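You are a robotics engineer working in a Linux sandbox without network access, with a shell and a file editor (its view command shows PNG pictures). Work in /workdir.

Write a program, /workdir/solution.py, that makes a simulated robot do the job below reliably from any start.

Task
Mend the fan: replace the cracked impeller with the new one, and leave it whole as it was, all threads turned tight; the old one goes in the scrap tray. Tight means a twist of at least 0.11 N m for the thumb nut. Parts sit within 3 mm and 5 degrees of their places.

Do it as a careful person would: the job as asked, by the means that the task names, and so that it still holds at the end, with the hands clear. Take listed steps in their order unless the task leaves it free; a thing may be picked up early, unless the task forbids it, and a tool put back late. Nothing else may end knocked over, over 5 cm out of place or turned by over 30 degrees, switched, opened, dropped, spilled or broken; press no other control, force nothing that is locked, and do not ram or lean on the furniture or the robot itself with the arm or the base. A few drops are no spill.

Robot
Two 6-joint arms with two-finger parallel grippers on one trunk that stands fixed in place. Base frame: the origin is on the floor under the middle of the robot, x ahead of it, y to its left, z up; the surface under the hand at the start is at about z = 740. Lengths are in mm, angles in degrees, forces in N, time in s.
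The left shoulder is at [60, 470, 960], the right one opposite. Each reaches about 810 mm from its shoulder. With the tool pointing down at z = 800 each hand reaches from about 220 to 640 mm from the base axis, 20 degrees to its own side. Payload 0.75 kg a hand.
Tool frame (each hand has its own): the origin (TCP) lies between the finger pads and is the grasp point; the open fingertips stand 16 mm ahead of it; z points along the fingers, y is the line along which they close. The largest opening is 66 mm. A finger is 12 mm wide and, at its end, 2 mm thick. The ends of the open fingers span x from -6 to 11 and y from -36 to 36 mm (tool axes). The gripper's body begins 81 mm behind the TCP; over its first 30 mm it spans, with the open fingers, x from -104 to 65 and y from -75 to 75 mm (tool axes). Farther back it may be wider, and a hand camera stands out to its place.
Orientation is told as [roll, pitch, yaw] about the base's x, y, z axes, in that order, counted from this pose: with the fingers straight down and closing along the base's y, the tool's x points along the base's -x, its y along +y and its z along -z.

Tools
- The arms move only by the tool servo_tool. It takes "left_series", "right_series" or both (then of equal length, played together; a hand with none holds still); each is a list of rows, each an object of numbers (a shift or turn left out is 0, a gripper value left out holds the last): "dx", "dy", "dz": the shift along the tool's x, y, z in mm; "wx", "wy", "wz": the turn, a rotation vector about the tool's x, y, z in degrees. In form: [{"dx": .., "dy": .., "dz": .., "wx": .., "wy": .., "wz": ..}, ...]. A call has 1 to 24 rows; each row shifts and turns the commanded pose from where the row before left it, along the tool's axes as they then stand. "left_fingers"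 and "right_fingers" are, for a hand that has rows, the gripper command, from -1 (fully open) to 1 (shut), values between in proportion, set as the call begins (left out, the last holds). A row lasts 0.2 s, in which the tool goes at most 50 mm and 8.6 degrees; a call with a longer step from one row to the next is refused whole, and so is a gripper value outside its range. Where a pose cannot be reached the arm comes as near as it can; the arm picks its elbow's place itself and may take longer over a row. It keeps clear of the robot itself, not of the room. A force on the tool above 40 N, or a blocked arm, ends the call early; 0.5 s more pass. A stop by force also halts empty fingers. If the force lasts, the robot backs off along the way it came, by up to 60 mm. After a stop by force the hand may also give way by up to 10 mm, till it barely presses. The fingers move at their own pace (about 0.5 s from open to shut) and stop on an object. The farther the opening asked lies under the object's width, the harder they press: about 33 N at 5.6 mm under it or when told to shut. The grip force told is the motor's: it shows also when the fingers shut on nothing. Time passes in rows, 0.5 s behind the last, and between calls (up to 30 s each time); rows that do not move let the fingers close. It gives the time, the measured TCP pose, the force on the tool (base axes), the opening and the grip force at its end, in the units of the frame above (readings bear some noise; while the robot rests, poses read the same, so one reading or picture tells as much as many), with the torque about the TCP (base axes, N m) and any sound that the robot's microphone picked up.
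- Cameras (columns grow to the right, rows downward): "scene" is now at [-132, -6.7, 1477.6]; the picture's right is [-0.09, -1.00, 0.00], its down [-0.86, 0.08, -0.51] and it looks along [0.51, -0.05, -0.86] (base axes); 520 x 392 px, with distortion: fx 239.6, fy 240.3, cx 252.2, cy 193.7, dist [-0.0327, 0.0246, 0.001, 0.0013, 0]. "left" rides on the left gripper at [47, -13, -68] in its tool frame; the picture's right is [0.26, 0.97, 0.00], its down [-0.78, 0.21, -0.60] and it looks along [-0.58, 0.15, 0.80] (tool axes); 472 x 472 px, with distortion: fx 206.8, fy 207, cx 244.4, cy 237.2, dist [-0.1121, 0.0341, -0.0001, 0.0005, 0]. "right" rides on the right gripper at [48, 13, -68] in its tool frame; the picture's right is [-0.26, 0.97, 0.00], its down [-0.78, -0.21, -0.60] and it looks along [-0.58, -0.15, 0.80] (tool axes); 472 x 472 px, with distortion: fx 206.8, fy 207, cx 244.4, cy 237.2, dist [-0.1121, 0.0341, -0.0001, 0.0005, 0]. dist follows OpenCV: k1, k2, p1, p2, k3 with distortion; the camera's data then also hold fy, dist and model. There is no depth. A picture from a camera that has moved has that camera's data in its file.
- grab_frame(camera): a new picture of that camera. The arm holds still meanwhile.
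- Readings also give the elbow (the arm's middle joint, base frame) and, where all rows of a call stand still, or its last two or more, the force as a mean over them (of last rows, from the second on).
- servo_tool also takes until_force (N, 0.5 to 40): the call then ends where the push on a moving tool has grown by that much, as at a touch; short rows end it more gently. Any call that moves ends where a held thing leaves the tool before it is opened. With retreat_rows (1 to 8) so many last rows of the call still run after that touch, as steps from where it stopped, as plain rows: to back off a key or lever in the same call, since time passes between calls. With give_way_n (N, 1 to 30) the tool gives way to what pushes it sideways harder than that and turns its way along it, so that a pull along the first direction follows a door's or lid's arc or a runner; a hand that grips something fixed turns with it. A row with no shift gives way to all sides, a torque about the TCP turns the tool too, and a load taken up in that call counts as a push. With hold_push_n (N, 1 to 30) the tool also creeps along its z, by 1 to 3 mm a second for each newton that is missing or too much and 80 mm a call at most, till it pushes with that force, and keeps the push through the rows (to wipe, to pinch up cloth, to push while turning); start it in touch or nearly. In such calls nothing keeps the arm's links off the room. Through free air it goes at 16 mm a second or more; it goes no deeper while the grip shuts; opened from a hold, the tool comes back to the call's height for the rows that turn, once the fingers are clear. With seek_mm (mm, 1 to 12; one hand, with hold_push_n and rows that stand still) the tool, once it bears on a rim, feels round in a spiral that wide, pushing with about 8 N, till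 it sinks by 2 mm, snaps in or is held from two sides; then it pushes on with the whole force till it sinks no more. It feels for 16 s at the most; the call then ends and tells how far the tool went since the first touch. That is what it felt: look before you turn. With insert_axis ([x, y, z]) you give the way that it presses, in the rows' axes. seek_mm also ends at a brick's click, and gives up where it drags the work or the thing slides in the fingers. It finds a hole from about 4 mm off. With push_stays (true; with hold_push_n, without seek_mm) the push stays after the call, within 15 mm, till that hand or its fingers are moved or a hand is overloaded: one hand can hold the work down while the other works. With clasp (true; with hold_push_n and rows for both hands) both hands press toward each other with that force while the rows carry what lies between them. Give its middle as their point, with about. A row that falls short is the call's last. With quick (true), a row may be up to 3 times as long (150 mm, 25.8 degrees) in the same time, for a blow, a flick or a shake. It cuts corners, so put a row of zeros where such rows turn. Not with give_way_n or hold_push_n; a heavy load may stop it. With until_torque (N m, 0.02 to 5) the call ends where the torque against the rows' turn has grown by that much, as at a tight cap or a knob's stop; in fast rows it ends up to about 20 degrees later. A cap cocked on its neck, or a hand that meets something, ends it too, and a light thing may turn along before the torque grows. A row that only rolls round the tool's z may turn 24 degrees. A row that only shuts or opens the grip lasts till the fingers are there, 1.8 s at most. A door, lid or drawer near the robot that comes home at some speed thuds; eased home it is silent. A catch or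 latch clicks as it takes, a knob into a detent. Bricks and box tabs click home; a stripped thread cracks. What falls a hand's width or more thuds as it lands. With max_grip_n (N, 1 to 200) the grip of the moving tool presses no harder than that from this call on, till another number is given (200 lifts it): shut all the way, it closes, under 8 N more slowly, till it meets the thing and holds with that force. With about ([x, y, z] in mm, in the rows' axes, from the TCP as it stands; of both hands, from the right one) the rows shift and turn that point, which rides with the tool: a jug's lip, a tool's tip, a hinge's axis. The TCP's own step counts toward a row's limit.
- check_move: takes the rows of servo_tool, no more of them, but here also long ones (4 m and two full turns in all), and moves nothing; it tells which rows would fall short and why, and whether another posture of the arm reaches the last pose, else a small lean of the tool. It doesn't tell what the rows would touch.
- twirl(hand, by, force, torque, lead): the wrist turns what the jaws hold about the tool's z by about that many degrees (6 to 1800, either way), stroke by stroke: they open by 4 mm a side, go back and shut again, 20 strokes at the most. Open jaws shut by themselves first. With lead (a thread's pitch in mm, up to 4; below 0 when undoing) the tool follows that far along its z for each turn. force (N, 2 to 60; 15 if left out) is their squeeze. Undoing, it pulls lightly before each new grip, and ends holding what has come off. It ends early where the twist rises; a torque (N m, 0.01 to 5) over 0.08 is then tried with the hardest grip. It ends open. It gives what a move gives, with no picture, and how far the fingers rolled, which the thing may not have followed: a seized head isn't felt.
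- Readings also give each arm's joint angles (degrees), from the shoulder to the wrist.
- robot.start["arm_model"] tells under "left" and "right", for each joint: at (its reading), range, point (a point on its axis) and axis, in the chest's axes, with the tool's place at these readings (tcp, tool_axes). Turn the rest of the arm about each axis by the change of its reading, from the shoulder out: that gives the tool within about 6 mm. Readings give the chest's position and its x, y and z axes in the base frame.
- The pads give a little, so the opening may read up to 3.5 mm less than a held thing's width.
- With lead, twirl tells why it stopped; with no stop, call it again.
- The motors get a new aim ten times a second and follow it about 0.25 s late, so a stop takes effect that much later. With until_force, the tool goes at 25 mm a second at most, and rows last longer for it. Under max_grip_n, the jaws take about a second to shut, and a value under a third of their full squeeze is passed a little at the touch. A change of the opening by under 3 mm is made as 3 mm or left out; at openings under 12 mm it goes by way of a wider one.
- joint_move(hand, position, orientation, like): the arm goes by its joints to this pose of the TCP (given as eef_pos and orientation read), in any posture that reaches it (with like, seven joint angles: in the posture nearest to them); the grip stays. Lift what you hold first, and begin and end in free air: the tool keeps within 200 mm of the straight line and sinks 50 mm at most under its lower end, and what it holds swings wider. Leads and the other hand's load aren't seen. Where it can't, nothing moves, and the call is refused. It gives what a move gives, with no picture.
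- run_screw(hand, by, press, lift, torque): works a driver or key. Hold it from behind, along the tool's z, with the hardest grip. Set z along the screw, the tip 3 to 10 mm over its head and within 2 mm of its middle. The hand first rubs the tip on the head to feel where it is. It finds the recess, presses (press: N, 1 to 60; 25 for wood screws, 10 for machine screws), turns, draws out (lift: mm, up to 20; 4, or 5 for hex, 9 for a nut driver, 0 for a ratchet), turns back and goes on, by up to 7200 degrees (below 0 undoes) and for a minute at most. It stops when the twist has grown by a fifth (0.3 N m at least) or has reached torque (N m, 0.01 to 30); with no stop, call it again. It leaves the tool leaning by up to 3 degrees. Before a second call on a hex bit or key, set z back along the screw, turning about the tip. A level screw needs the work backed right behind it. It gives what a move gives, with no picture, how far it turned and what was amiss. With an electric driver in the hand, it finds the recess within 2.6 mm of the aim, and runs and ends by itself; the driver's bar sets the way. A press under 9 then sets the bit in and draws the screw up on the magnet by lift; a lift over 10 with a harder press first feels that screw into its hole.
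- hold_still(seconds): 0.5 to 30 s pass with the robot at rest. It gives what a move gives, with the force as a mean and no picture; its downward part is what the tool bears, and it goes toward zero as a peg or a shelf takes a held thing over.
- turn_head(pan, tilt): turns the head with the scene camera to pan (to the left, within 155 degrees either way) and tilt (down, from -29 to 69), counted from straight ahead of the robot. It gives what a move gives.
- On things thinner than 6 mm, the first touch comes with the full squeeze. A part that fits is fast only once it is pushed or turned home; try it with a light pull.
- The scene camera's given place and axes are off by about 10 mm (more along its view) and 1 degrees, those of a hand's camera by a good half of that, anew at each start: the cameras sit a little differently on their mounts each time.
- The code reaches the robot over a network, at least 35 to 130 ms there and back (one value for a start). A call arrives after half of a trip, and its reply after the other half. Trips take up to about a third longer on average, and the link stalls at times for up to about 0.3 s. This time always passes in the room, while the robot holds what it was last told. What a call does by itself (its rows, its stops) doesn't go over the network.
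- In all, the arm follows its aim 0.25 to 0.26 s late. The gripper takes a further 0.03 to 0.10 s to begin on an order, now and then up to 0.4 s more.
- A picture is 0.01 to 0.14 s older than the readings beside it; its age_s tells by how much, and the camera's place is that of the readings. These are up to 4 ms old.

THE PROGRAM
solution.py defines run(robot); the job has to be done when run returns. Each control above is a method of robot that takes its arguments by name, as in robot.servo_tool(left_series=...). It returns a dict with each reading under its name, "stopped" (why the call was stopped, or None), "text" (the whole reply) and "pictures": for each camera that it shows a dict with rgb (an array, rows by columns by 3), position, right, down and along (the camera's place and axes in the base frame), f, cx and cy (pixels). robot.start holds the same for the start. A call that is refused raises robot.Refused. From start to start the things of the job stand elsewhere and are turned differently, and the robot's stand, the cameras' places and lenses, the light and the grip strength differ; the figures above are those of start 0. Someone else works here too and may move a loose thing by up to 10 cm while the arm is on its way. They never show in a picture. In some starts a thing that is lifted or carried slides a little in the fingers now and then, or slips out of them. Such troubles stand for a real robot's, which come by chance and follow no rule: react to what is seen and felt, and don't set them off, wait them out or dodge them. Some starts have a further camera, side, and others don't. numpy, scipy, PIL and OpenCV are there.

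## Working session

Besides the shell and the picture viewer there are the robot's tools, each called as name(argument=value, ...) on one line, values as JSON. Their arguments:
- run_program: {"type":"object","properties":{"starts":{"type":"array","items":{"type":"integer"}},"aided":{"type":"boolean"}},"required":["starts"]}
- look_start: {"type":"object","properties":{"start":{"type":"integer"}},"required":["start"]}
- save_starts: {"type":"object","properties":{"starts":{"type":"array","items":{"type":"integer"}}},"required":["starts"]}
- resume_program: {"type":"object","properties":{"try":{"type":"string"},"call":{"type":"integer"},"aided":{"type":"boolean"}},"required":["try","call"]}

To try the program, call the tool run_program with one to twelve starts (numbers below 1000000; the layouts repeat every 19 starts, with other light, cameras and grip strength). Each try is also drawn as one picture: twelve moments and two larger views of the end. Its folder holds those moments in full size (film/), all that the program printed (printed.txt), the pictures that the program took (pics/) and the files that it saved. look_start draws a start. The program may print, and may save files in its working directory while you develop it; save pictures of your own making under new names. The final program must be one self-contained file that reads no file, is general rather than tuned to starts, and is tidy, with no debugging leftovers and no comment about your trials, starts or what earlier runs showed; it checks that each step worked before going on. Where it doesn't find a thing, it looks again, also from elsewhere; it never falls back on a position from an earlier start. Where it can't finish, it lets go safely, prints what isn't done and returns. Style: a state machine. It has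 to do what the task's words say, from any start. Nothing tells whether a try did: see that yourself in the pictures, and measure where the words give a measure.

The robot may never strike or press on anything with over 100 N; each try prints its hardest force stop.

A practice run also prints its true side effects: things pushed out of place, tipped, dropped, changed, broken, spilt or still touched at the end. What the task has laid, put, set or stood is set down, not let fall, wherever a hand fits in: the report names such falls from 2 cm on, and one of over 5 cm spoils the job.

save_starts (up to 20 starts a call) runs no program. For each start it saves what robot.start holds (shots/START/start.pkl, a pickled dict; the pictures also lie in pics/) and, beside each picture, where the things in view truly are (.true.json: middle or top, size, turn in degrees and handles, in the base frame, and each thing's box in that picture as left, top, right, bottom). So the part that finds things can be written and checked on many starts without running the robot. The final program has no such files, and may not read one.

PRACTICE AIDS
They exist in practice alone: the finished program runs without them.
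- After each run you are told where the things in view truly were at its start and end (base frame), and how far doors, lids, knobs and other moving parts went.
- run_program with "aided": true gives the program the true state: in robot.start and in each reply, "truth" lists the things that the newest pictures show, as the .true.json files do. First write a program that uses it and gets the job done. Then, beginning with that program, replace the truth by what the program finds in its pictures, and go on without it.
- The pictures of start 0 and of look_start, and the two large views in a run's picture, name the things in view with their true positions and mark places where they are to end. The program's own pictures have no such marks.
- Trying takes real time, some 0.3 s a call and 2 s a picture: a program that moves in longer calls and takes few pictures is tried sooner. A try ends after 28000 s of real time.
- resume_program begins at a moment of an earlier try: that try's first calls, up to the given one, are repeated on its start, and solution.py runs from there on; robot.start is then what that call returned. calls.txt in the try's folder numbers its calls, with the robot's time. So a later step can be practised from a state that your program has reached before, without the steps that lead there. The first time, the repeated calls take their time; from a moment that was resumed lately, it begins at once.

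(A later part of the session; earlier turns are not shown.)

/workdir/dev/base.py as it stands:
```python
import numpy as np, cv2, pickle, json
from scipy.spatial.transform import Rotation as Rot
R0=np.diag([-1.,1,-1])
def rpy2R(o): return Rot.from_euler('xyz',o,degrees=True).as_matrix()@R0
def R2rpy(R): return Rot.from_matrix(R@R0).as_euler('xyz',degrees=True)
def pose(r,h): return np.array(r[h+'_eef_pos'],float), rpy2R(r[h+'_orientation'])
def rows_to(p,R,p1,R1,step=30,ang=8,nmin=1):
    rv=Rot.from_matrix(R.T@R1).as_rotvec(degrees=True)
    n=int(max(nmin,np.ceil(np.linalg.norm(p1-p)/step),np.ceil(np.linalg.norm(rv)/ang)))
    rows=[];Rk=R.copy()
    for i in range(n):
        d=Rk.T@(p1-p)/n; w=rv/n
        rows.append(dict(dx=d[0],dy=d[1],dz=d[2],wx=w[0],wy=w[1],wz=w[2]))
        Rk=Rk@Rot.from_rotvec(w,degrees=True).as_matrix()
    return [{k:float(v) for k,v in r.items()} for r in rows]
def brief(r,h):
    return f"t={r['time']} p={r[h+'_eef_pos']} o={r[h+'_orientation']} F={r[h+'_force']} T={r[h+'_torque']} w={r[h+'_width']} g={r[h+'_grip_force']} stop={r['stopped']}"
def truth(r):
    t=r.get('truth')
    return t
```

```bash
cd /workdir/runs/002_start0; ls . pics film; head -c 7000 printed.txt; cat calls.txt | head -20
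```

```text
.:
calls.txt
film
film.png
pics
printed.txt
solution.py

film:
00_0s.png
01_5s.png
02_5s.png
03_10s.png
04_16s.png
05_16s.png
06_22s.png
07_22s.png
08_27s.png
09_33s.png
10_33s.png
11_37s.png

pics:
000_left.json
000_left.png
000_right.json
000_right.png
000_scene.json
000_scene.png
002_right.json
002_right.png
004_right.json
004_right.png
007_right.json
007_right.png
009_right.json
009_right.png
011_right.json
011_right.png
013_right.json
013_right.png
016_right.json
016_right.png
018_right.json
018_right.png
020_right.json
020_right.png
022_right.json
022_right.png
026_right.json
026_right.png
028_right.json
028_right.png
031_right.json
031_right.png
033_right.json
033_right.png
dict_keys(['stopped', 'text', 'time', 'left_eef_pos', 'left_orientation', 'left_force', 'left_torque', 'left_width', 'left_grip_force', 'left_joint angles', 'left_elbow', 'right_eef_pos', 'right_orientation', 'right_force', 'right_torque', 'right_width', 'right_grip_force', 'right_joint angles', 'right_elbow', 'chest position', 'chest axes', 'head pan, tilt', 'truth', 'pictures', 'arm_model'])
[{'name': 'fan housing', 'centre': [441.0, -162.0, 768.0], 'size': [220.0, 150.0, 56.0], 'yaw': -146.0, 'tilt': 0, 'foot_top_z': [740.0, 796.0]}, {'name': 'new impeller', 'centre': [499.0, -401.0, 756.0], 'size': [101.0, 104.0, 32.0], 'yaw': -47.0, 'tilt': 0, 'foot_top_z': [740.0, 772.0]}, {'name': 'thumb nut', 'centre': [441.0, -162.0, 797.0], 'size': [25.0, 25.0, 14.0], 'yaw': -146.0, 'tilt': 0, 'foot_top_z': [790.0, 804.0]}, {'name': 'fan guard', 'centre': [441.0, -162.0, 801.0], 'size': [127.0, 127.0, 56.0], 'yaw': -146.0, 'tilt': 0, 'foot_top_z': [773.0, 829.0]}, {'name': 'cracked impeller', 'centre': [440.0, -163.0, 774.0], 'size': [101.0, 104.0, 32.0], 'yaw': -146.0, 'tilt': 0, 'foot_top_z':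 [758.0, 790.0]}, {'name': 'fan scrap', 'top': [470.0, 188.0, 744.0], 'size': [154.0, 154.0], 'yaw': -116.0}, {'name': 'scrap tray', 'centre': [470.0, 188.0, 752.0], 'size': [160.0, 160.0, 25.0], 'yaw': -116.0, 'tilt': 0, 'foot_top_z': [740.0, 765.0]}]
want [520, -250, 950] [0, -35, 0] t=2.2 p=[515.3, -254.7, 951.5] o=[-0.6, -34.4, 0.3] F=[-3.2, -2.4, 0.2] T=[-0.03, 0.09, -0.02] w=66.0 g=0.0 stop=None
time: 2.2
left_eef_pos: [286.4, 34.2, 1065.2]
left_orientation: [0.8, 0.5, -0.3]
left_force: [-1.8, 3.8, -2.2]
left_torque: [-0.03, -0.1, -0.02]
left_width: 66.0
left_grip_force: 0.0
left_joint angles: [62.5, 30.8, 0.0, 44.3, 0.1, 106.0, 62.2]
left_elbow: [153.8, 287.9, 1187.0]
right_eef_pos: [515.3, -254.7, 951.5]
right_orientation: [-0.6, -34.4, 0.3]
right_force: [-3.2, -2.4, 0.2]
right_torque: [-0.03, 0.09, -0.02]
right_width: 66.0
right_grip_force: 0.0
right_joint angles: [32.4, 14.1, 0.0, 99.6, -28.6, 40.2, 50.1]
right_elbow: [169.9, -399.9, 1237.3]
right joints allow a turn about the tool's z of: [120.0, -220.0]
chest position: [-0.2, 0.0, 959.8]
chest axes: [[1.0, 0.0, 0.0], [0.0, 1.0, 0.0], [0.0, 0.0, 1.0]]
head pan, tilt: [-5.1, 59.2]
dict_keys(['stopped', 'text', 'time', 'left_eef_pos', 'left_orientation', 'left_force', 'left_torque', 'left_width', 'left_grip_force', 'left_joint angles', 'left_elbow', 'right_eef_pos', 'right_orientation', 'right_force', 'right_torque', 'right_width', 'right_grip_force', 'right_joint angles', 'right_elbow', "right joints allow a turn about the tool's z of", 'chest position', 'chest axes', 'head pan, tilt', 'truth', 'pictures']) dict_keys([])
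taken
[{'name': 'fan housing', 'centre': [441.0, -162.0, 768.0], 'size': [220.0, 150.0, 56.0], 'yaw': -146.0, 'tilt': 0, 'foot_top_z': [740.0, 796.0]}, {'name': 'new impeller', 'centre': [499.0, -401.0, 756.0], 'size': [101.0, 104.0, 32.0], 'yaw': -47.0, 'tilt': 0, 'foot_top_z': [740.0, 772.0]}, {'name': 'fan guard', 'centre': [441.0, -162.0, 801.0], 'size': [127.0, 127.0, 56.0], 'yaw': -146.0, 'tilt': 0, 'foot_top_z': [773.0, 829.0]}, {'name': 'cracked impeller', 'centre': [440.0, -163.0, 774.0], 'size': [101.0, 104.0, 32.0], 'yaw': -146.0, 'tilt': 0, 'foot_top_z': [758.0, 790.0]}, {'name': 'fan scrap', 'top': [470.0, 188.0, 744.0], 'size': [154.0, 154.0], 'yaw': -116.0}, {'name': 'leaflet', 'centre': [826.0, -255.0, 873.0], 'size': [420.0, 193.0, 265.0], 'yaw': -73.0, 'tilt': 0, 'foot_top_z': [740.0, 1005.0]}, {'name': 'scrap tray', 'centre': [470.0, 188.0, 752.0], 'size': [160.0, 160.0, 25.0], 'yaw': -116.0, 'tilt': 0, 'foot_top_z': [740.0, 765.0]}]
want [620, -220, 930] [0, -40, 0] t=3.6 p=[620.6, -217.8, 925.5] o=[0.0, -40.1, 0.0] F=[-5.3, -3.3, 0.5] T=[0.06, -0.06, 0.06] w=66.0 g=0.1 stop=None
want [680, -220, 900] [0, -40, 0] t=5.0 p=[679.5, -218.3, 903.4] o=[-0.1, -40.1, 0.0] F=[-7.3, -3.6, -0.5] T=[-0.01, -0.07, 0.05] w=66.0 g=0.2 stop=None
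want [520, -200, 980] [0, 0, 0] t=6.9 p=[524.0, -200.5, 963.3] o=[-1.1, 0.8, 0.1] F=[1.6, 0.6, -2.9] T=[-0.03, -0.05, 0.01] w=66.0 g=0.0 stop=None
want [441, -162, 900] [0, 0, 0] t=8.3 p=[444.6, -159.4, 904.2] o=[0.4, -0.3, 0.2] F=[5.5, 4.9, 0.4] T=[-0.07, 0.01, 0.01] w=66.0 g=0.1 stop=None
want [441, -162, 860] [0, 0, 0] t=9.4 p=[443.3, -161.5, 875.6] o=[1.2, -1.6, -0.5] F=[0.9, 0.5, 2.0] T=[-0.05, 0.1, -0.01] w=66.0 g=0.1 stop=None
want [441, -162, 860] [0, 0, 0] t=10.3 p=[439.6, -162.3, 860.0] o=[0.0, -0.1, -0.3] F=[-0.3, -0.7, 0.8] T=[0.05, -0.03, -0.02] w=66.0 g=0.1 stop=None
want [400, -162, 880] [0, 25, 0] t=11.9 p=[397.5, -162.5, 876.8] o=[-0.6, 25.3, 0.4] F=[-5.6, -4.2, 0.8] T=[0.02, -0.12, 0.01] w=66.0 g=0.2 stop=None
want [350, -162, 840] [0, 0, 0] t=13.4 p=[350.1, -161.2, 834.3] o=[-0.8, 1.2, 0.1] F=[3.4, 3.4, -2.2] T=[0.0, 0.04, 0.01] w=66.0 g=0.1 stop=None
want [320, -162, 800] [0, -15, 0] t=14.7 p=[322.9, -163.7, 799.3] o=[0.3, -15.4, -0.6] F=[2.6, 3.2, -1.7] T=[-0.05, 0.03, -0.02] w=66.0 g=0.0 stop=None
want [320, -262, 860] [0, 0, 0] t=16.1 p=[321.6, -259.6, 861.2] o=[0.2, -0.4, 0.7] F=[3.6, 2.3, -0.9] T=[0.04, -0.08, 0.05] w=66.0 g=0.1 stop=None
want [380, -290, 820] [0, 0, 60] t=18.4 p=[374.3, -290.2, 823.1] o=[0.3, -0.3, 59.3] F=[-3.3, -1.4, 1.2] T=[-0.02, 0.07, -0.03] w=66.0 g=0.0 stop=None
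want [420, -390, 860] [0, 0, 0] t=20.6 p=[420.4, -390.4, 852.5] o=[0.1, 1.0, 0.7] F=[0.6, 0.3, -3.0] T=[0.08, -0.08, -0.03] w=66.0 g=0.0 stop=None
want [490, -400, 810] [0, 0, 0] t=21.9 p=[489.1, -399.2, 819.0] o=[0.4, -0.5, -0.1] F=[-3.9, 0.3, 0.6] T=[-0.05, 0.11, 0.02] w=66.0 g=0.0 stop=None
want [430, -400, 790] [0, -10, 0] t=23.2 p=[435.3, -400.0, 783.8] o=[-0.1, -9.5, -0.4] F=[4.3, 0.7, -1.7] T=[0.0, 0.06, -0.04] w=66.0 g=0.1 stop=None
t=24.0 p=[434.2, -400.3, 783.4] o=[-0.1, -9.5, -0.3] F=[4.1, 0.6, -1.4] T=[0.0, 0.1, -0.06] w=66.0 g=0.1 stop=None
t=24.8 p=[434.1, -400.3, 783.5] o=[-0.1, -9.5, -0.3] F=[4.1, 1.0, -3.1] T=[0.01, 0.13, -0.02] w=66.0 g=0.1 stop=None
t=25.6 p=[434.1, -400.3, 783.5] o=[-0.1, -9.5, -0.3] F=[3.9, 0.8, -2.0] T=[0.01, 0.11, -0.02] w=66.0 g=0.0 stop=None
t=26.4 p=[434.1, -400.3, 783.9] o=[-0.1, -9.6, -0.3] F=[4.5, 1.6, -3.5] T=[0.01, 0.0, -0.02] w=66.0 g=0.0 stop=None
t=27.1 p=[434.6, -400.0, 785.1] o=[-0.1, -9.7, -0.3] F=[3.4, 1.3, -2.8] T=[0.01, -0.11, -0.02] w=66.0 g=0.0 stop=None
t=27.9 p=[434.5, -400.2, 786.1] o=[-0.1, -9.8, -0.3] F=[4.7, 0.6, -2.9] T=[0.01, -0.08, 0.0] w=66.0 g=0.0 stop=None
t=28.7 p=[434.2, -400.4, 786.8] o=[-0.1, -9.8, -0.3] F=[4.0, 0.3, -2.8] T=[0.01, -0.1, -0.01] w=66.0 g=0.1 stop=None
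t=29.5 p=[433.4, -400.4, 788.4] o=[-0.1, -9.9, -0.3] F=[4.8, 1.4, -3.6] T=[0.03, -0.08, -0.03] w=66.0 g=0.0 stop=None
t=30.3 p=[432.7, -400.5, 788.4] o=[-0.1, -9.8, -0.3] F=[4.0, 1.9, -2.3] T=[-0.04, 0.08, 0.01] w=66.0 g=0.1 stop=None
t=31.1 p=[432.6, -400.5, 788.5] o=[-0.1, -9.8, -0.4] F=[2.7, 0.0, -2.8] T=[-0.02, 0.08, 0.03] w=66.0 g=0.0 stop=None
t=31.8 p=[432.3, -399.0, 788.5] o=[0.0, -9.8, -0.5] F=[3.9, 0.5, -3.3] T1 2.2 s servo_tool
2 2.2 s grab_frame
3 3.6 s servo_tool
4 3.8 s grab_frame
5 5.0 s servo_tool
6 5.1 s grab_frame
7 6.9 s servo_tool
8 6.9 s grab_frame
9 8.3 s servo_tool
10 8.4 s grab_frame
11 9.4 s servo_tool
12 9.5 s grab_frame
13 10.3 s servo_tool
14 10.3 s grab_frame
15 11.9 s servo_tool
16 12.0 s grab_frame
17 13.4 s servo_tool
18 13.5 s grab_frame
19 14.7 s servo_tool
20 14.7 s grab_frame
```

View /workdir/runs/002_start0/film.png

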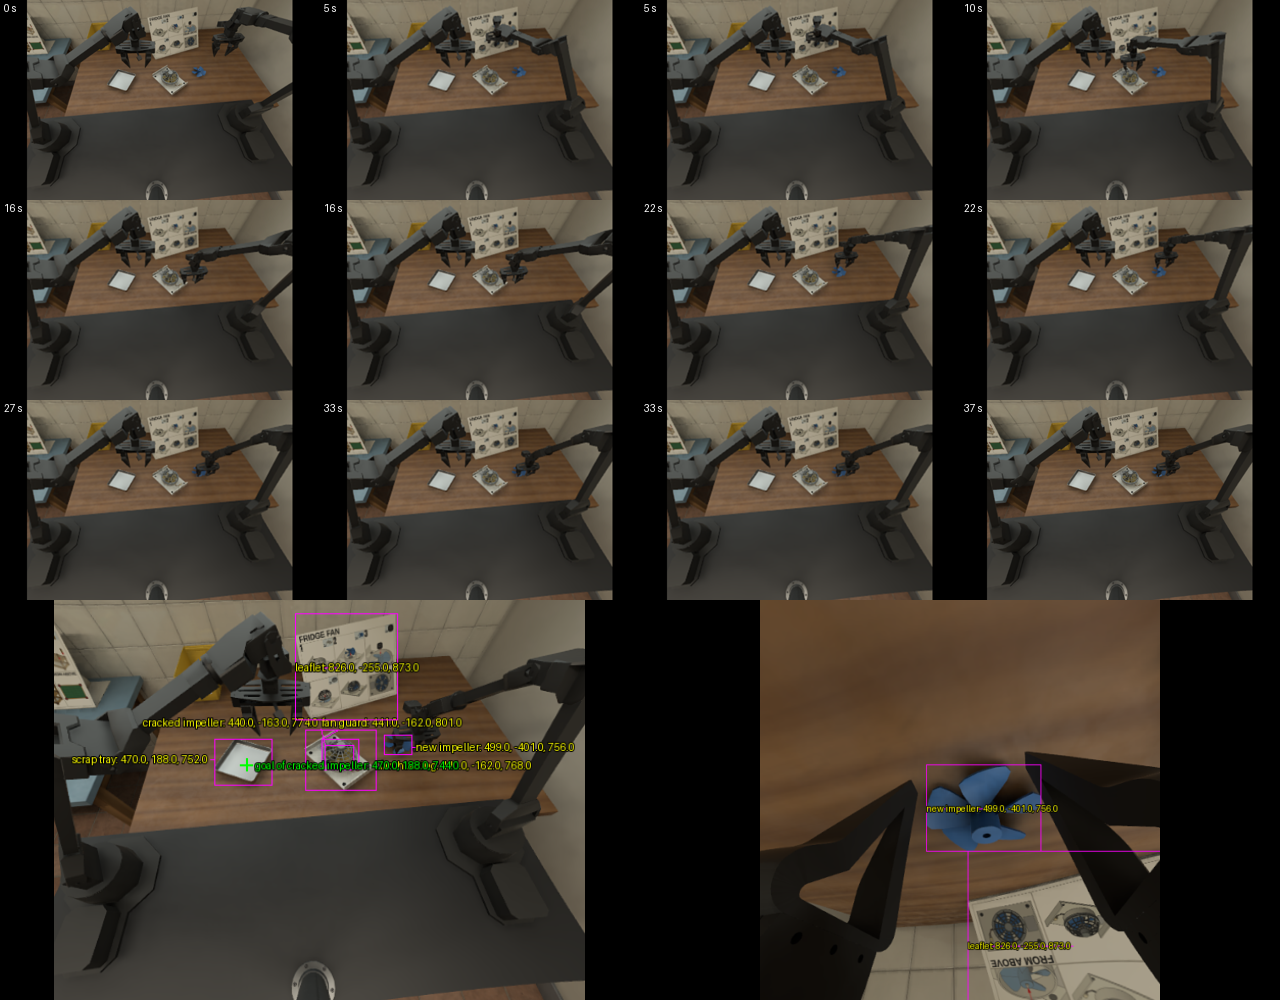

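```bash
cd /workdir; cat > dev/mont.py <<'EOF'
import sys, cv2, numpy as np, os
def mont(files,out,cols=3,scale=1.0,rot=False,crop=None,gamma=1.0):
    ims=[]
    for f in files:
        im=cv2.imread(f)
        if crop: im=im[crop[1]:crop[3],crop[0]:crop[2]]
        if rot: im=im[::-1,::-1]
        im=cv2.resize(im,None,fx=scale,fy=scale,interpolation=cv2.INTER_CUBIC)
        if gamma!=1: im=(255*(im/255.)**gamma).astype(np.uint8)
        im=np.ascontiguousarray(im)
        cv2.putText(im,'/'.join(f.split('/')[-3::2])[-26:-4],(3,14),0,0.45,(0,255,255),1)
        ims.append(im)
    H=max(i.shape[0] for i in ims);W=max(i.shape[1] for i in ims)
    rows=(len(ims)+cols-1)//cols
    M=np.zeros((rows*H,cols*W,3),np.uint8)
    for k,im in enumerate(ims): M[k//cols*H:k//cols*H+im.shape[0],k%cols*W:k%cols*W+im.shape[1]]=im
    cv2.imwrite(out,M)
if __name__=='__main__':
    import argparse
    a=argparse.ArgumentParser();a.add_argument('files',nargs='+');a.add_argument('-o',default='/tmp/m.png');a.add_argument('-c',type=int,default=3);a.add_argument('-s',type=float,default=1);a.add_argument('-r',action='store_true');a.add_argument('--crop',type=int,nargs=4);a.add_argument('-g',type=float,default=1)
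    a=a.parse_args();mont(a.files,a.o,a.c,a.s,a.r,a.crop,a.g)
EOF
P=runs/002_start0/pics; python3 dev/mont.py $P/002_right.png $P/004_right.png -c 2 -s 2 -r -g 0.7 -o /tmp/a.png;  python3 dev/mont.py $P/009_right.png $P/011_right.png $P/013_right.png $P/016_right.png $P/018_right.png $P/020_right.png -c 3 -s 1.4 -r -g 0.7 -o /tmp/b.png; ls $P/*.png
```

```text
runs/002_start0/pics/000_left.png
runs/002_start0/pics/000_right.png
runs/002_start0/pics/000_scene.png
runs/002_start0/pics/002_right.png
runs/002_start0/pics/004_right.png
runs/002_start0/pics/007_right.png
runs/002_start0/pics/009_right.png
runs/002_start0/pics/011_right.png
runs/002_start0/pics/013_right.png
runs/002_start0/pics/016_right.png
runs/002_start0/pics/018_right.png
runs/002_start0/pics/020_right.png
runs/002_start0/pics/022_right.png
runs/002_start0/pics/026_right.png
runs/002_start0/pics/028_right.png
runs/002_start0/pics/031_right.png
runs/002_start0/pics/033_right.png
```

View /tmp/a.png

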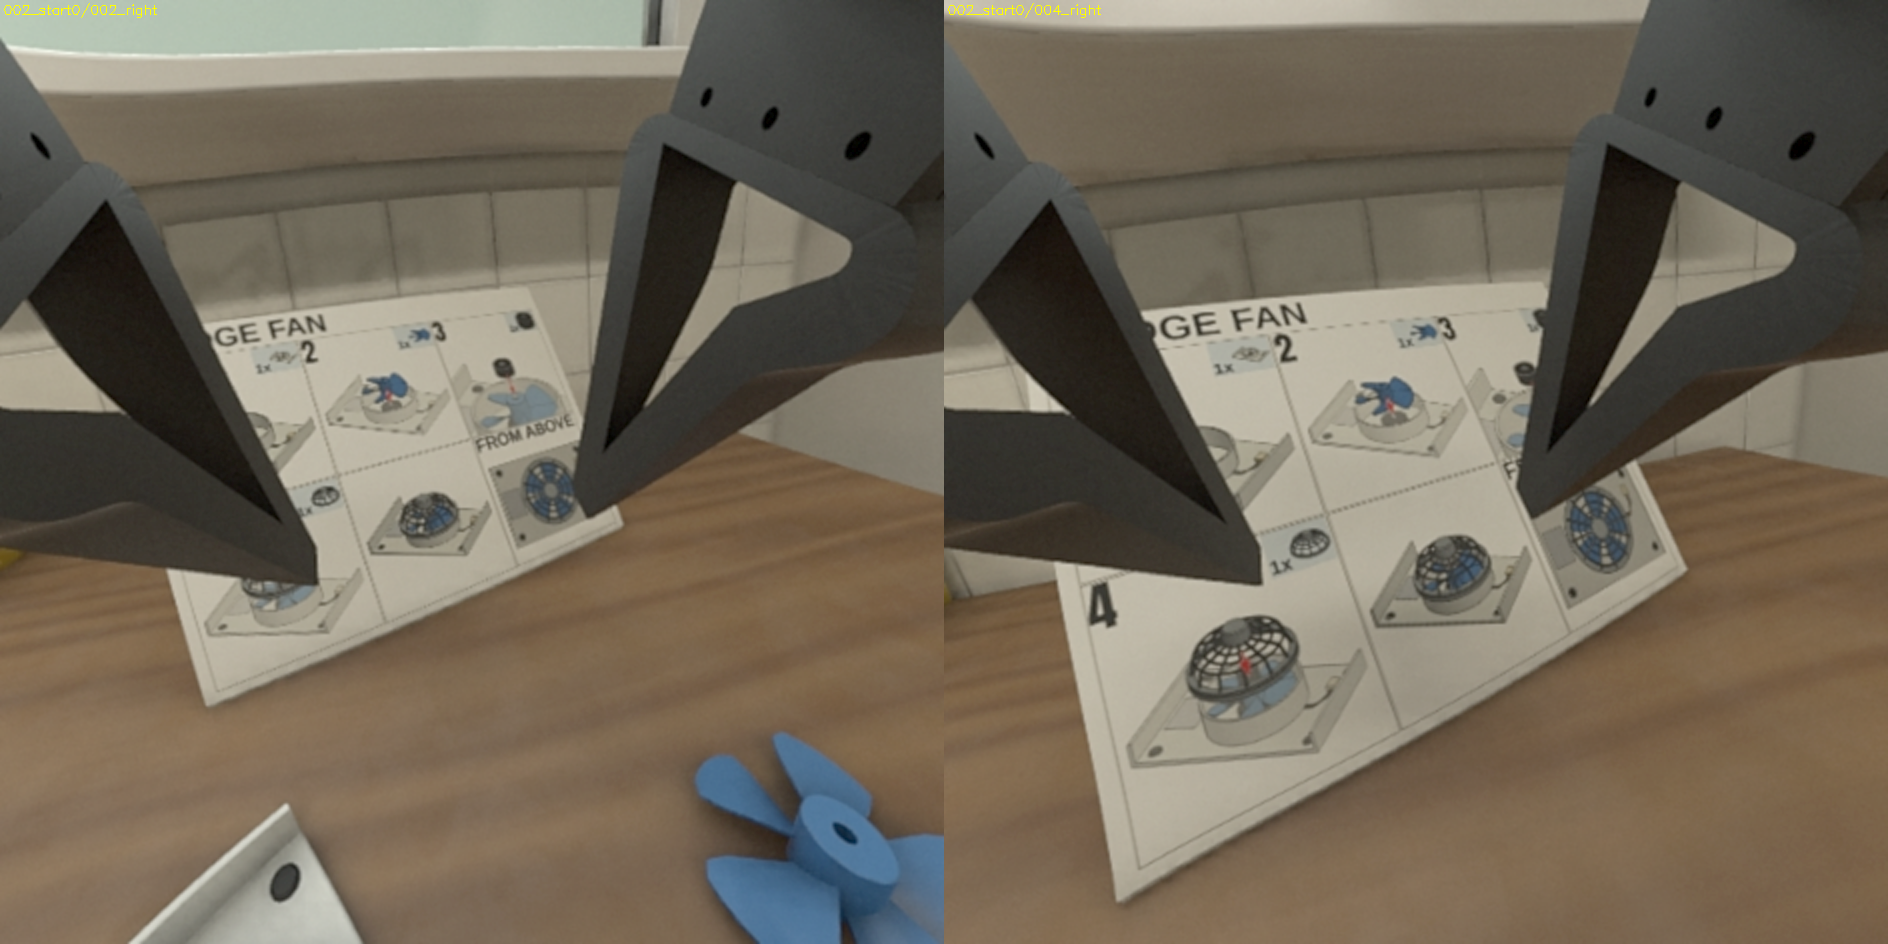

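View /tmp/b.png

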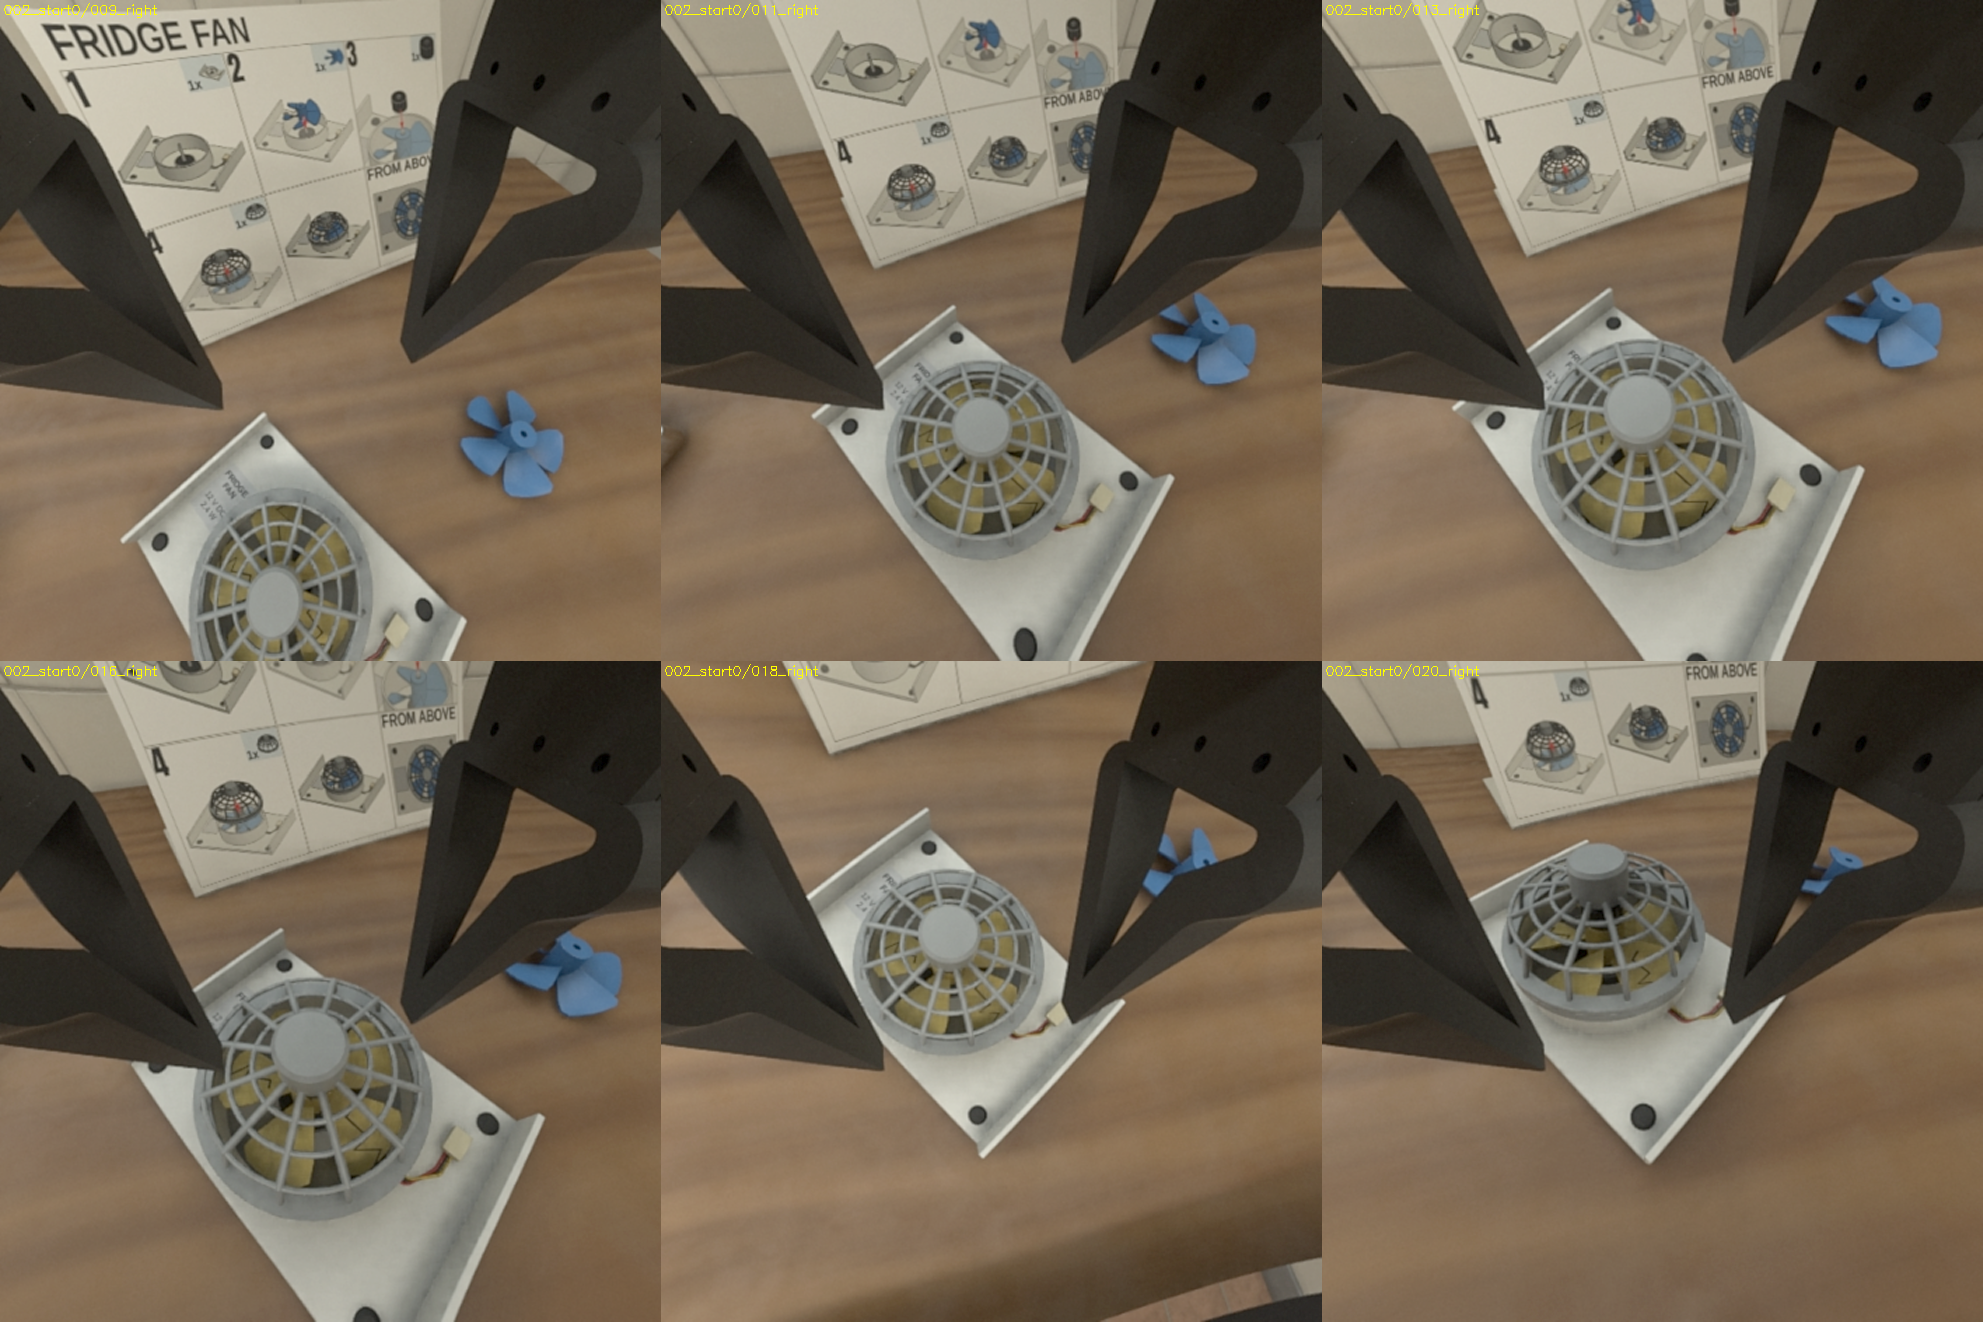

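```bash
cd /workdir; cat dev/base.py > solution.py; cat >> solution.py <<'EOF'
def run(robot):
    r=robot.start
    log=[]
    cmd={h:pose(r,h) for h in ('left','right')}
    def rec(tag,x,pic=None):
        d={k:v for k,v in x.items() if k not in('pictures','text')}
        d['tag']=tag; d['cmd']={h:(cmd[h][0].copy(),cmd[h][1].copy()) for h in cmd}
        if pic: d['pic']=x['pictures'][pic]; d['cam']=pic
        log.append(d)
    rec('start',r)
    def go(t,**kw):
        nonlocal r
        ser={}
        n=max(len(rows_to(*cmd[h],np.array(t[h][0],float),rpy2R(t[h][1]))) for h in t)
        for h in t:
            ser[h+'_series']=rows_to(*cmd[h],np.array(t[h][0],float),rpy2R(t[h][1]),nmin=n)
            cmd[h]=(np.array(t[h][0],float),rpy2R(t[h][1]))
        r=robot.servo_tool(**ser,**kw); rec('move',r)
    go({'left':([400,480,950],[0,25,0]),'right':([400,-480,950],[0,25,0])})
    rec('scene',robot.grab_frame(camera='scene'),'scene')
    for g in (-1,-0.4,0.2,1):
        r=robot.servo_tool(left_series=[{}]*3,right_series=[{}]*3,left_fingers=g,right_fingers=g)
        print(g,r['left_width'],r['right_width'],r['left_grip_force'])
        for h in cmd: rec('fing',robot.grab_frame(camera=h),h)
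    pickle.dump(log,open('log.pkl','wb'))
EOF
```

```text
(no output)
```

run_program(starts=[0,1,2,3,4,5,6,7,8,9,10,11], aided=true)

```text
start 0: the program ran to its end; ended at 10 s after 14 calls; force stops 0; side effects: none; picture: runs/003_start0/film.png
truly, at the start (base frame, mm): fan housing middle [441.0, -162.0, 768.0], turned -146.0 degrees; new impeller middle [499.0, -401.0, 756.0], turned -47.0 degrees; thumb nut middle [441.0, -162.0, 797.0], turned -146.0 degrees; fan guard middle [441.0, -162.0, 801.0], turned -146.0 degrees; cracked impeller middle [440.0, -163.0, 774.0], turned -146.0 degrees; fan scrap top [470.0, 188.0, 744.0], turned -116.0 degrees; scrap tray middle [470.0, 188.0, 752.0], turned -116.0 degrees
truly, at the end (base frame, mm): fan housing middle [441.0, -162.0, 768.0], turned -146.0 degrees; new impeller middle [499.0, -401.0, 756.0], turned -47.0 degrees; fan guard middle [441.0, -162.0, 801.0], turned -146.0 degrees; cracked impeller middle [440.0, -163.0, 774.0], turned -146.0 degrees; fan scrap top [470.0, 188.0, 744.0], turned -116.0 degrees; scrap tray middle [470.0, 188.0, 752.0], turned -116.0 degrees
-1 66.0 66.0 0.1
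-0.4 45.9 45.9 0.1
0.2 26.0 26.0 0.0
1 0.0 0.0 26.0

start 1: the program ran to its end; ended at 10 s after 14 calls; force stops 0; side effects: none; picture: runs/003_start1/film.png
truly, at the start (base frame, mm): fan housing middle [473.0, -42.0, 768.0], turned -67.0 degrees; new impeller middle [517.0, -302.0, 756.0], turned 33.0 degrees; thumb nut middle [473.0, -42.0, 797.0], turned -67.0 degrees; fan guard middle [473.0, -42.0, 801.0], turned -67.0 degrees; cracked impeller middle [474.0, -44.0, 774.0], turned -67.0 degrees; fan scrap top [384.0, 333.0, 744.0], turned -124.0 degrees; scrap tray middle [384.0, 333.0, 752.0], turned -124.0 degrees
truly, at the end (base frame, mm): fan housing middle [473.0, -42.0, 768.0], turned -67.0 degrees; new impeller middle [517.0, -302.0, 756.0], turned 33.0 degrees; fan guard middle [473.0, -42.0, 801.0], turned -67.0 degrees; cracked impeller middle [474.0, -44.0, 774.0], turned -67.0 degrees; fan scrap top [384.0, 333.0, 744.0], turned -124.0 degrees; scrap tray middle [384.0, 333.0, 752.0], turned -124.0 degrees
-1 66.0 66.0 0.0
-0.4 46.0 46.0 0.1
0.2 26.0 26.0 0.0
1 0.0 0.0 25.5

start 2: the program ran to its end; ended at 10 s after 14 calls; force stops 0; side effects: none; picture: runs/003_start2/film.png
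truly, at the start (base frame, mm): fan housing middle [406.0, -72.0, 768.0], turned -103.0 degrees; new impeller middle [605.0, -328.0, 756.0], turned -45.0 degrees; thumb nut middle [406.0, -72.0, 797.0], turned -103.0 degrees; fan guard middle [406.0, -72.0, 801.0], turned -103.0 degrees; cracked impeller middle [406.0, -74.0, 774.0], turned -103.0 degrees; fan scrap top [441.0, 309.0, 744.0], turned -59.0 degrees
truly, at the end (base frame, mm): fan housing middle [406.0, -72.0, 768.0], turned -103.0 degrees; new impeller middle [605.0, -328.0, 756.0], turned -45.0 degrees; fan guard middle [406.0, -72.0, 801.0], turned -103.0 degrees; cracked impeller middle [406.0, -74.0, 774.0], turned -103.0 degrees; fan scrap top [441.0, 309.0, 744.0], turned -59.0 degrees; scrap tray middle [441.0, 309.0, 752.0], turned -59.0 degrees
-1 66.1 66.1 0.1
-0.4 46.1 46.1 0.1
0.2 26.1 26.1 0.0
1 0.0 0.0 24.4

start 3: the program ran to its end; ended at 9 s after 14 calls; force stops 0; side effects: none; picture: runs/003_start3/film.png
truly, at the start (base frame, mm): fan housing middle [446.0, 49.0, 768.0], turned -111.0 degrees; new impeller middle [456.0, -224.0, 756.0], turned -4.0 degrees; thumb nut middle [446.0, 49.0, 797.0], turned -111.0 degrees; fan guard middle [446.0, 49.0, 801.0], turned -111.0 degrees; cracked impeller middle [446.0, 48.0, 774.0], turned -111.0 degrees; fan scrap top [530.0, 404.0, 744.0], turned -57.0 degrees; scrap tray middle [530.0, 404.0, 752.0], turned -57.0 degrees
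truly, at the end (base frame, mm): fan housing middle [446.0, 49.0, 768.0], turned -111.0 degrees; new impeller middle [456.0, -224.0, 756.0], turned -4.0 degrees; fan guard middle [446.0, 49.0, 801.0], turned -111.0 degrees; cracked impeller middle [446.0, 48.0, 774.0], turned -111.0 degrees; fan scrap top [530.0, 404.0, 744.0], turned -57.0 degrees; scrap tray middle [530.0, 404.0, 752.0], turned -57.0 degrees
-1 66.0 66.0 0.0
-0.4 46.0 46.0 0.0
0.2 26.0 26.0 0.0
1 0.0 0.0 25.4

start 4: the program ran to its end; ended at 10 s after 14 calls; force stops 0; side effects: none; picture: runs/003_start4/film.png
truly, at the start (base frame, mm): fan housing middle [495.0, -95.0, 768.0], turned -83.0 degrees; new impeller middle [547.0, -339.0, 756.0], turned -74.0 degrees; fan guard middle [495.0, -95.0, 801.0], turned -83.0 degrees; cracked impeller middle [495.0, -96.0, 774.0], turned -83.0 degrees; fan scrap top [447.0, 286.0, 744.0], turned -86.0 degrees; scrap tray middle [447.0, 286.0, 752.0], turned -86.0 degrees
truly, at the end (base frame, mm): fan housing middle [495.0, -95.0, 768.0], turned -83.0 degrees; new impeller middle [547.0, -339.0, 756.0], turned -74.0 degrees; fan guard middle [495.0, -95.0, 801.0], turned -83.0 degrees; cracked impeller middle [495.0, -96.0, 774.0], turned -83.0 degrees; fan scrap top [447.0, 286.0, 744.0], turned -86.0 degrees; scrap tray middle [447.0, 286.0, 752.0], turned -86.0 degrees
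-1 66.0 66.0 0.1
-0.4 45.9 45.9 0.0
0.2 26.1 26.1 0.1
1 0.0 0.0 25.9

start 5: the program ran to its end; ended at 10 s after 14 calls; force stops 0; side effects: none; picture: runs/003_start5/film.png
truly, at the start (base frame, mm): fan housing middle [443.0, 14.0, 768.0], turned -87.0 degrees; new impeller middle [565.0, -234.0, 756.0], turned 121.0 degrees; thumb nut middle [443.0, 14.0, 797.0], turned -87.0 degrees; fan guard middle [443.0, 14.0, 801.0], turned -87.0 degrees; cracked impeller middle [444.0, 13.0, 774.0], turned -87.0 degrees; fan scrap top [575.0, 282.0, 744.0], turned -123.0 degrees; scrap tray middle [575.0, 282.0, 752.0], turned -123.0 degrees
truly, at the end (base frame, mm): fan housing middle [443.0, 14.0, 768.0], turned -87.0 degrees; new impeller middle [565.0, -234.0, 756.0], turned 121.0 degrees; fan guard middle [443.0, 14.0, 801.0], turned -87.0 degrees; cracked impeller middle [444.0, 13.0, 774.0], turned -87.0 degrees; fan scrap top [575.0, 282.0, 744.0], turned -123.0 degrees; scrap tray middle [575.0, 282.0, 752.0], turned -123.0 degrees
-1 66.1 66.1 0.0
-0.4 46.1 46.1 0.0
0.2 25.9 25.9 0.0
1 0.0 0.0 26.4

start 6: the program ran to its end; ended at 9 s after 14 calls; force stops 0; side effects: none; picture: runs/003_start6/film.png
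truly, at the start (base frame, mm): fan housing middle [468.0, 30.0, 768.0], turned -112.0 degrees; new impeller middle [575.0, -250.0, 756.0], turned -108.0 degrees; thumb nut middle [468.0, 30.0, 797.0], turned -112.0 degrees; fan guard middle [468.0, 30.0, 801.0], turned -112.0 degrees; cracked impeller middle [468.0, 28.0, 774.0], turned -112.0 degrees; fan scrap top [604.0, 289.0, 744.0], turned -103.0 degrees; scrap tray middle [604.0, 289.0, 752.0], turned -103.0 degrees
truly, at the end (base frame, mm): fan housing middle [468.0, 30.0, 768.0], turned -112.0 degrees; new impeller middle [575.0, -250.0, 756.0], turned -108.0 degrees; fan guard middle [468.0, 30.0, 801.0], turned -112.0 degrees; cracked impeller middle [468.0, 28.0, 774.0], turned -112.0 degrees; fan scrap top [604.0, 289.0, 744.0], turned -103.0 degrees; scrap tray middle [604.0, 289.0, 752.0], turned -103.0 degrees
-1 66.0 66.0 0.1
-0.4 46.0 46.0 0.1
0.2 25.9 25.9 0.1
1 0.0 0.0 25.5

start 7: the program ran to its end; ended at 9 s after 14 calls; force stops 0; side effects: none; picture: runs/003_start7/film.png
truly, at the start (base frame, mm): fan housing middle [387.0, -54.0, 768.0], turned -92.0 degrees; new impeller middle [433.0, -250.0, 756.0], turned 77.0 degrees; thumb nut middle [387.0, -54.0, 797.0], turned -92.0 degrees; fan guard middle [387.0, -54.0, 801.0], turned -92.0 degrees; cracked impeller middle [387.0, -55.0, 774.0], turned -92.0 degrees; fan scrap top [334.0, 189.0, 744.0], turned -53.0 degrees; scrap tray middle [334.0, 189.0, 752.0], turned -53.0 degrees
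truly, at the end (base frame, mm): fan housing middle [387.0, -54.0, 768.0], turned -92.0 degrees; new impeller middle [433.0, -250.0, 756.0], turned 77.0 degrees; thumb nut middle [387.0, -54.0, 797.0], turned -92.0 degrees; fan guard middle [387.0, -54.0, 801.0], turned -92.0 degrees; cracked impeller middle [387.0, -55.0, 774.0], turned -92.0 degrees; fan scrap top [334.0, 189.0, 744.0], turned -53.0 degrees; scrap tray middle [334.0, 189.0, 752.0], turned -53.0 degrees
-1 66.0 66.0 0.0
-0.4 45.9 45.9 0.1
0.2 26.1 26.1 0.0
1 0.0 0.0 25.7

start 8: the program ran to its end; ended at 10 s after 14 calls; force stops 0; side effects: none; picture: runs/003_start8/film.png
truly, at the start (base frame, mm): fan housing middle [438.0, -104.0, 768.0], turned -89.0 degrees; new impeller middle [582.0, -300.0, 756.0], turned -105.0 degrees; thumb nut middle [438.0, -104.0, 797.0], turned -89.0 degrees; fan guard middle [438.0, -104.0, 801.0], turned -89.0 degrees; cracked impeller middle [438.0, -106.0, 774.0], turned -89.0 degrees; fan scrap top [429.0, 329.0, 744.0], turned -110.0 degrees; scrap tray middle [429.0, 329.0, 752.0], turned -110.0 degrees
truly, at the end (base frame, mm): fan housing middle [438.0, -104.0, 768.0], turned -89.0 degrees; new impeller middle [582.0, -300.0, 756.0], turned -105.0 degrees; fan guard middle [438.0, -104.0, 801.0], turned -89.0 degrees; cracked impeller middle [438.0, -106.0, 774.0], turned -89.0 degrees; fan scrap top [429.0, 329.0, 744.0], turned -110.0 degrees; scrap tray middle [429.0, 329.0, 752.0], turned -110.0 degrees
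-1 66.0 66.0 0.0
-0.4 45.9 45.9 0.1
0.2 25.8 25.8 0.0
1 0.0 0.0 25.7

start 9: the program ran to its end; ended at 9 s after 14 calls; force stops 0; side effects: none; picture: runs/003_start9/film.png
truly, at the start (base frame, mm): fan housing middle [455.0, 49.0, 768.0], turned -98.0 degrees; new impeller middle [500.0, -195.0, 756.0], turned -177.0 degrees; fan guard middle [455.0, 49.0, 801.0], turned -98.0 degrees; cracked impeller middle [455.0, 47.0, 774.0], turned -98.0 degrees; fan scrap top [640.0, 318.0, 744.0], turned -67.0 degrees; scrap tray middle [640.0, 318.0, 752.0], turned -67.0 degrees
truly, at the end (base frame, mm): fan housing middle [455.0, 49.0, 768.0], turned -98.0 degrees; new impeller middle [500.0, -195.0, 756.0], turned -177.0 degrees; fan guard middle [455.0, 49.0, 801.0], turned -98.0 degrees; cracked impeller middle [455.0, 47.0, 774.0], turned -98.0 degrees; fan scrap top [640.0, 318.0, 744.0], turned -67.0 degrees; scrap tray middle [640.0, 318.0, 752.0], turned -67.0 degrees
-1 66.0 66.0 0.0
-0.4 45.9 45.9 0.0
0.2 25.8 25.8 0.1
1 0.0 0.0 25.8

start 10: the program ran to its end; ended at 9 s after 14 calls; force stops 0; side effects: none; picture: runs/003_start10/film.png
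truly, at the start (base frame, mm): fan housing middle [500.0, -101.0, 768.0], turned -141.0 degrees; new impeller middle [677.0, -335.0, 756.0], turned 38.0 degrees; thumb nut middle [500.0, -101.0, 797.0], turned -141.0 degrees; fan guard middle [500.0, -101.0, 801.0], turned -141.0 degrees; cracked impeller middle [499.0, -102.0, 774.0], turned -141.0 degrees; fan scrap top [550.0, 296.0, 744.0], turned -79.0 degrees
truly, at the end (base frame, mm): fan housing middle [500.0, -101.0, 768.0], turned -141.0 degrees; new impeller middle [677.0, -335.0, 756.0], turned 38.0 degrees; fan guard middle [500.0, -101.0, 801.0], turned -141.0 degrees; cracked impeller middle [499.0, -102.0, 774.0], turned -141.0 degrees; fan scrap top [550.0, 296.0, 744.0], turned -79.0 degrees; scrap tray middle [550.0, 296.0, 752.0], turned -79.0 degrees
-1 65.9 65.9 0.1
-0.4 46.1 46.1 0.0
0.2 25.9 25.9 0.1
1 0.0 0.0 25.7

start 11: the program ran to its end; ended at 10 s after 14 calls; force stops 0; side effects: none; picture: runs/003_start11/film.png
truly, at the start (base frame, mm): fan housing middle [400.0, -93.0, 768.0], turned -115.0 degrees; new impeller middle [437.0, -385.0, 756.0], turned 4.0 degrees; fan guard middle [400.0, -93.0, 801.0], turned -115.0 degrees; cracked impeller middle [400.0, -94.0, 774.0], turned -115.0 degrees; fan scrap top [563.0, 350.0, 744.0], turned -92.0 degrees
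truly, at the end (base frame, mm): fan housing middle [400.0, -93.0, 768.0], turned -115.0 degrees; new impeller middle [437.0, -385.0, 756.0], turned 4.0 degrees; fan guard middle [400.0, -93.0, 801.0], turned -115.0 degrees; cracked impeller middle [400.0, -94.0, 774.0], turned -115.0 degrees; fan scrap top [563.0, 350.0, 744.0], turned -92.0 degrees; scrap tray middle [563.0, 350.0, 752.0], turned -92.0 degrees
-1 66.0 66.0 0.1
-0.4 46.0 46.0 0.0
0.2 26.0 26.0 0.1
1 0.0 0.0 26.1
```

```bash
cd /workdir; ls runs/003_start0 runs/003_start0/pics | tr '\n' ' '; P=runs/003_start0/pics; python3 dev/mont.py $(ls $P/*_left.png | tail -4) $(ls $P/*_right.png | tail -4) -c 4 -s 1 -g 0.6 -o /tmp/a.png
```

```text
runs/003_start0: calls.txt film film.png log.pkl pics printed.txt solution.py  runs/003_start0/pics: 000_left.json 000_left.png 000_right.json 000_right.png 000_scene.json 000_scene.png 002_scene.json 002_scene.png 004_left.json 004_left.png 005_right.json 005_right.png 007_left.json 007_left.png 008_right.json 008_right.png 010_left.json 010_left.png 011_right.json 011_right.png 014_left.json 014_left.png 015_right.json 015_right.png 
```

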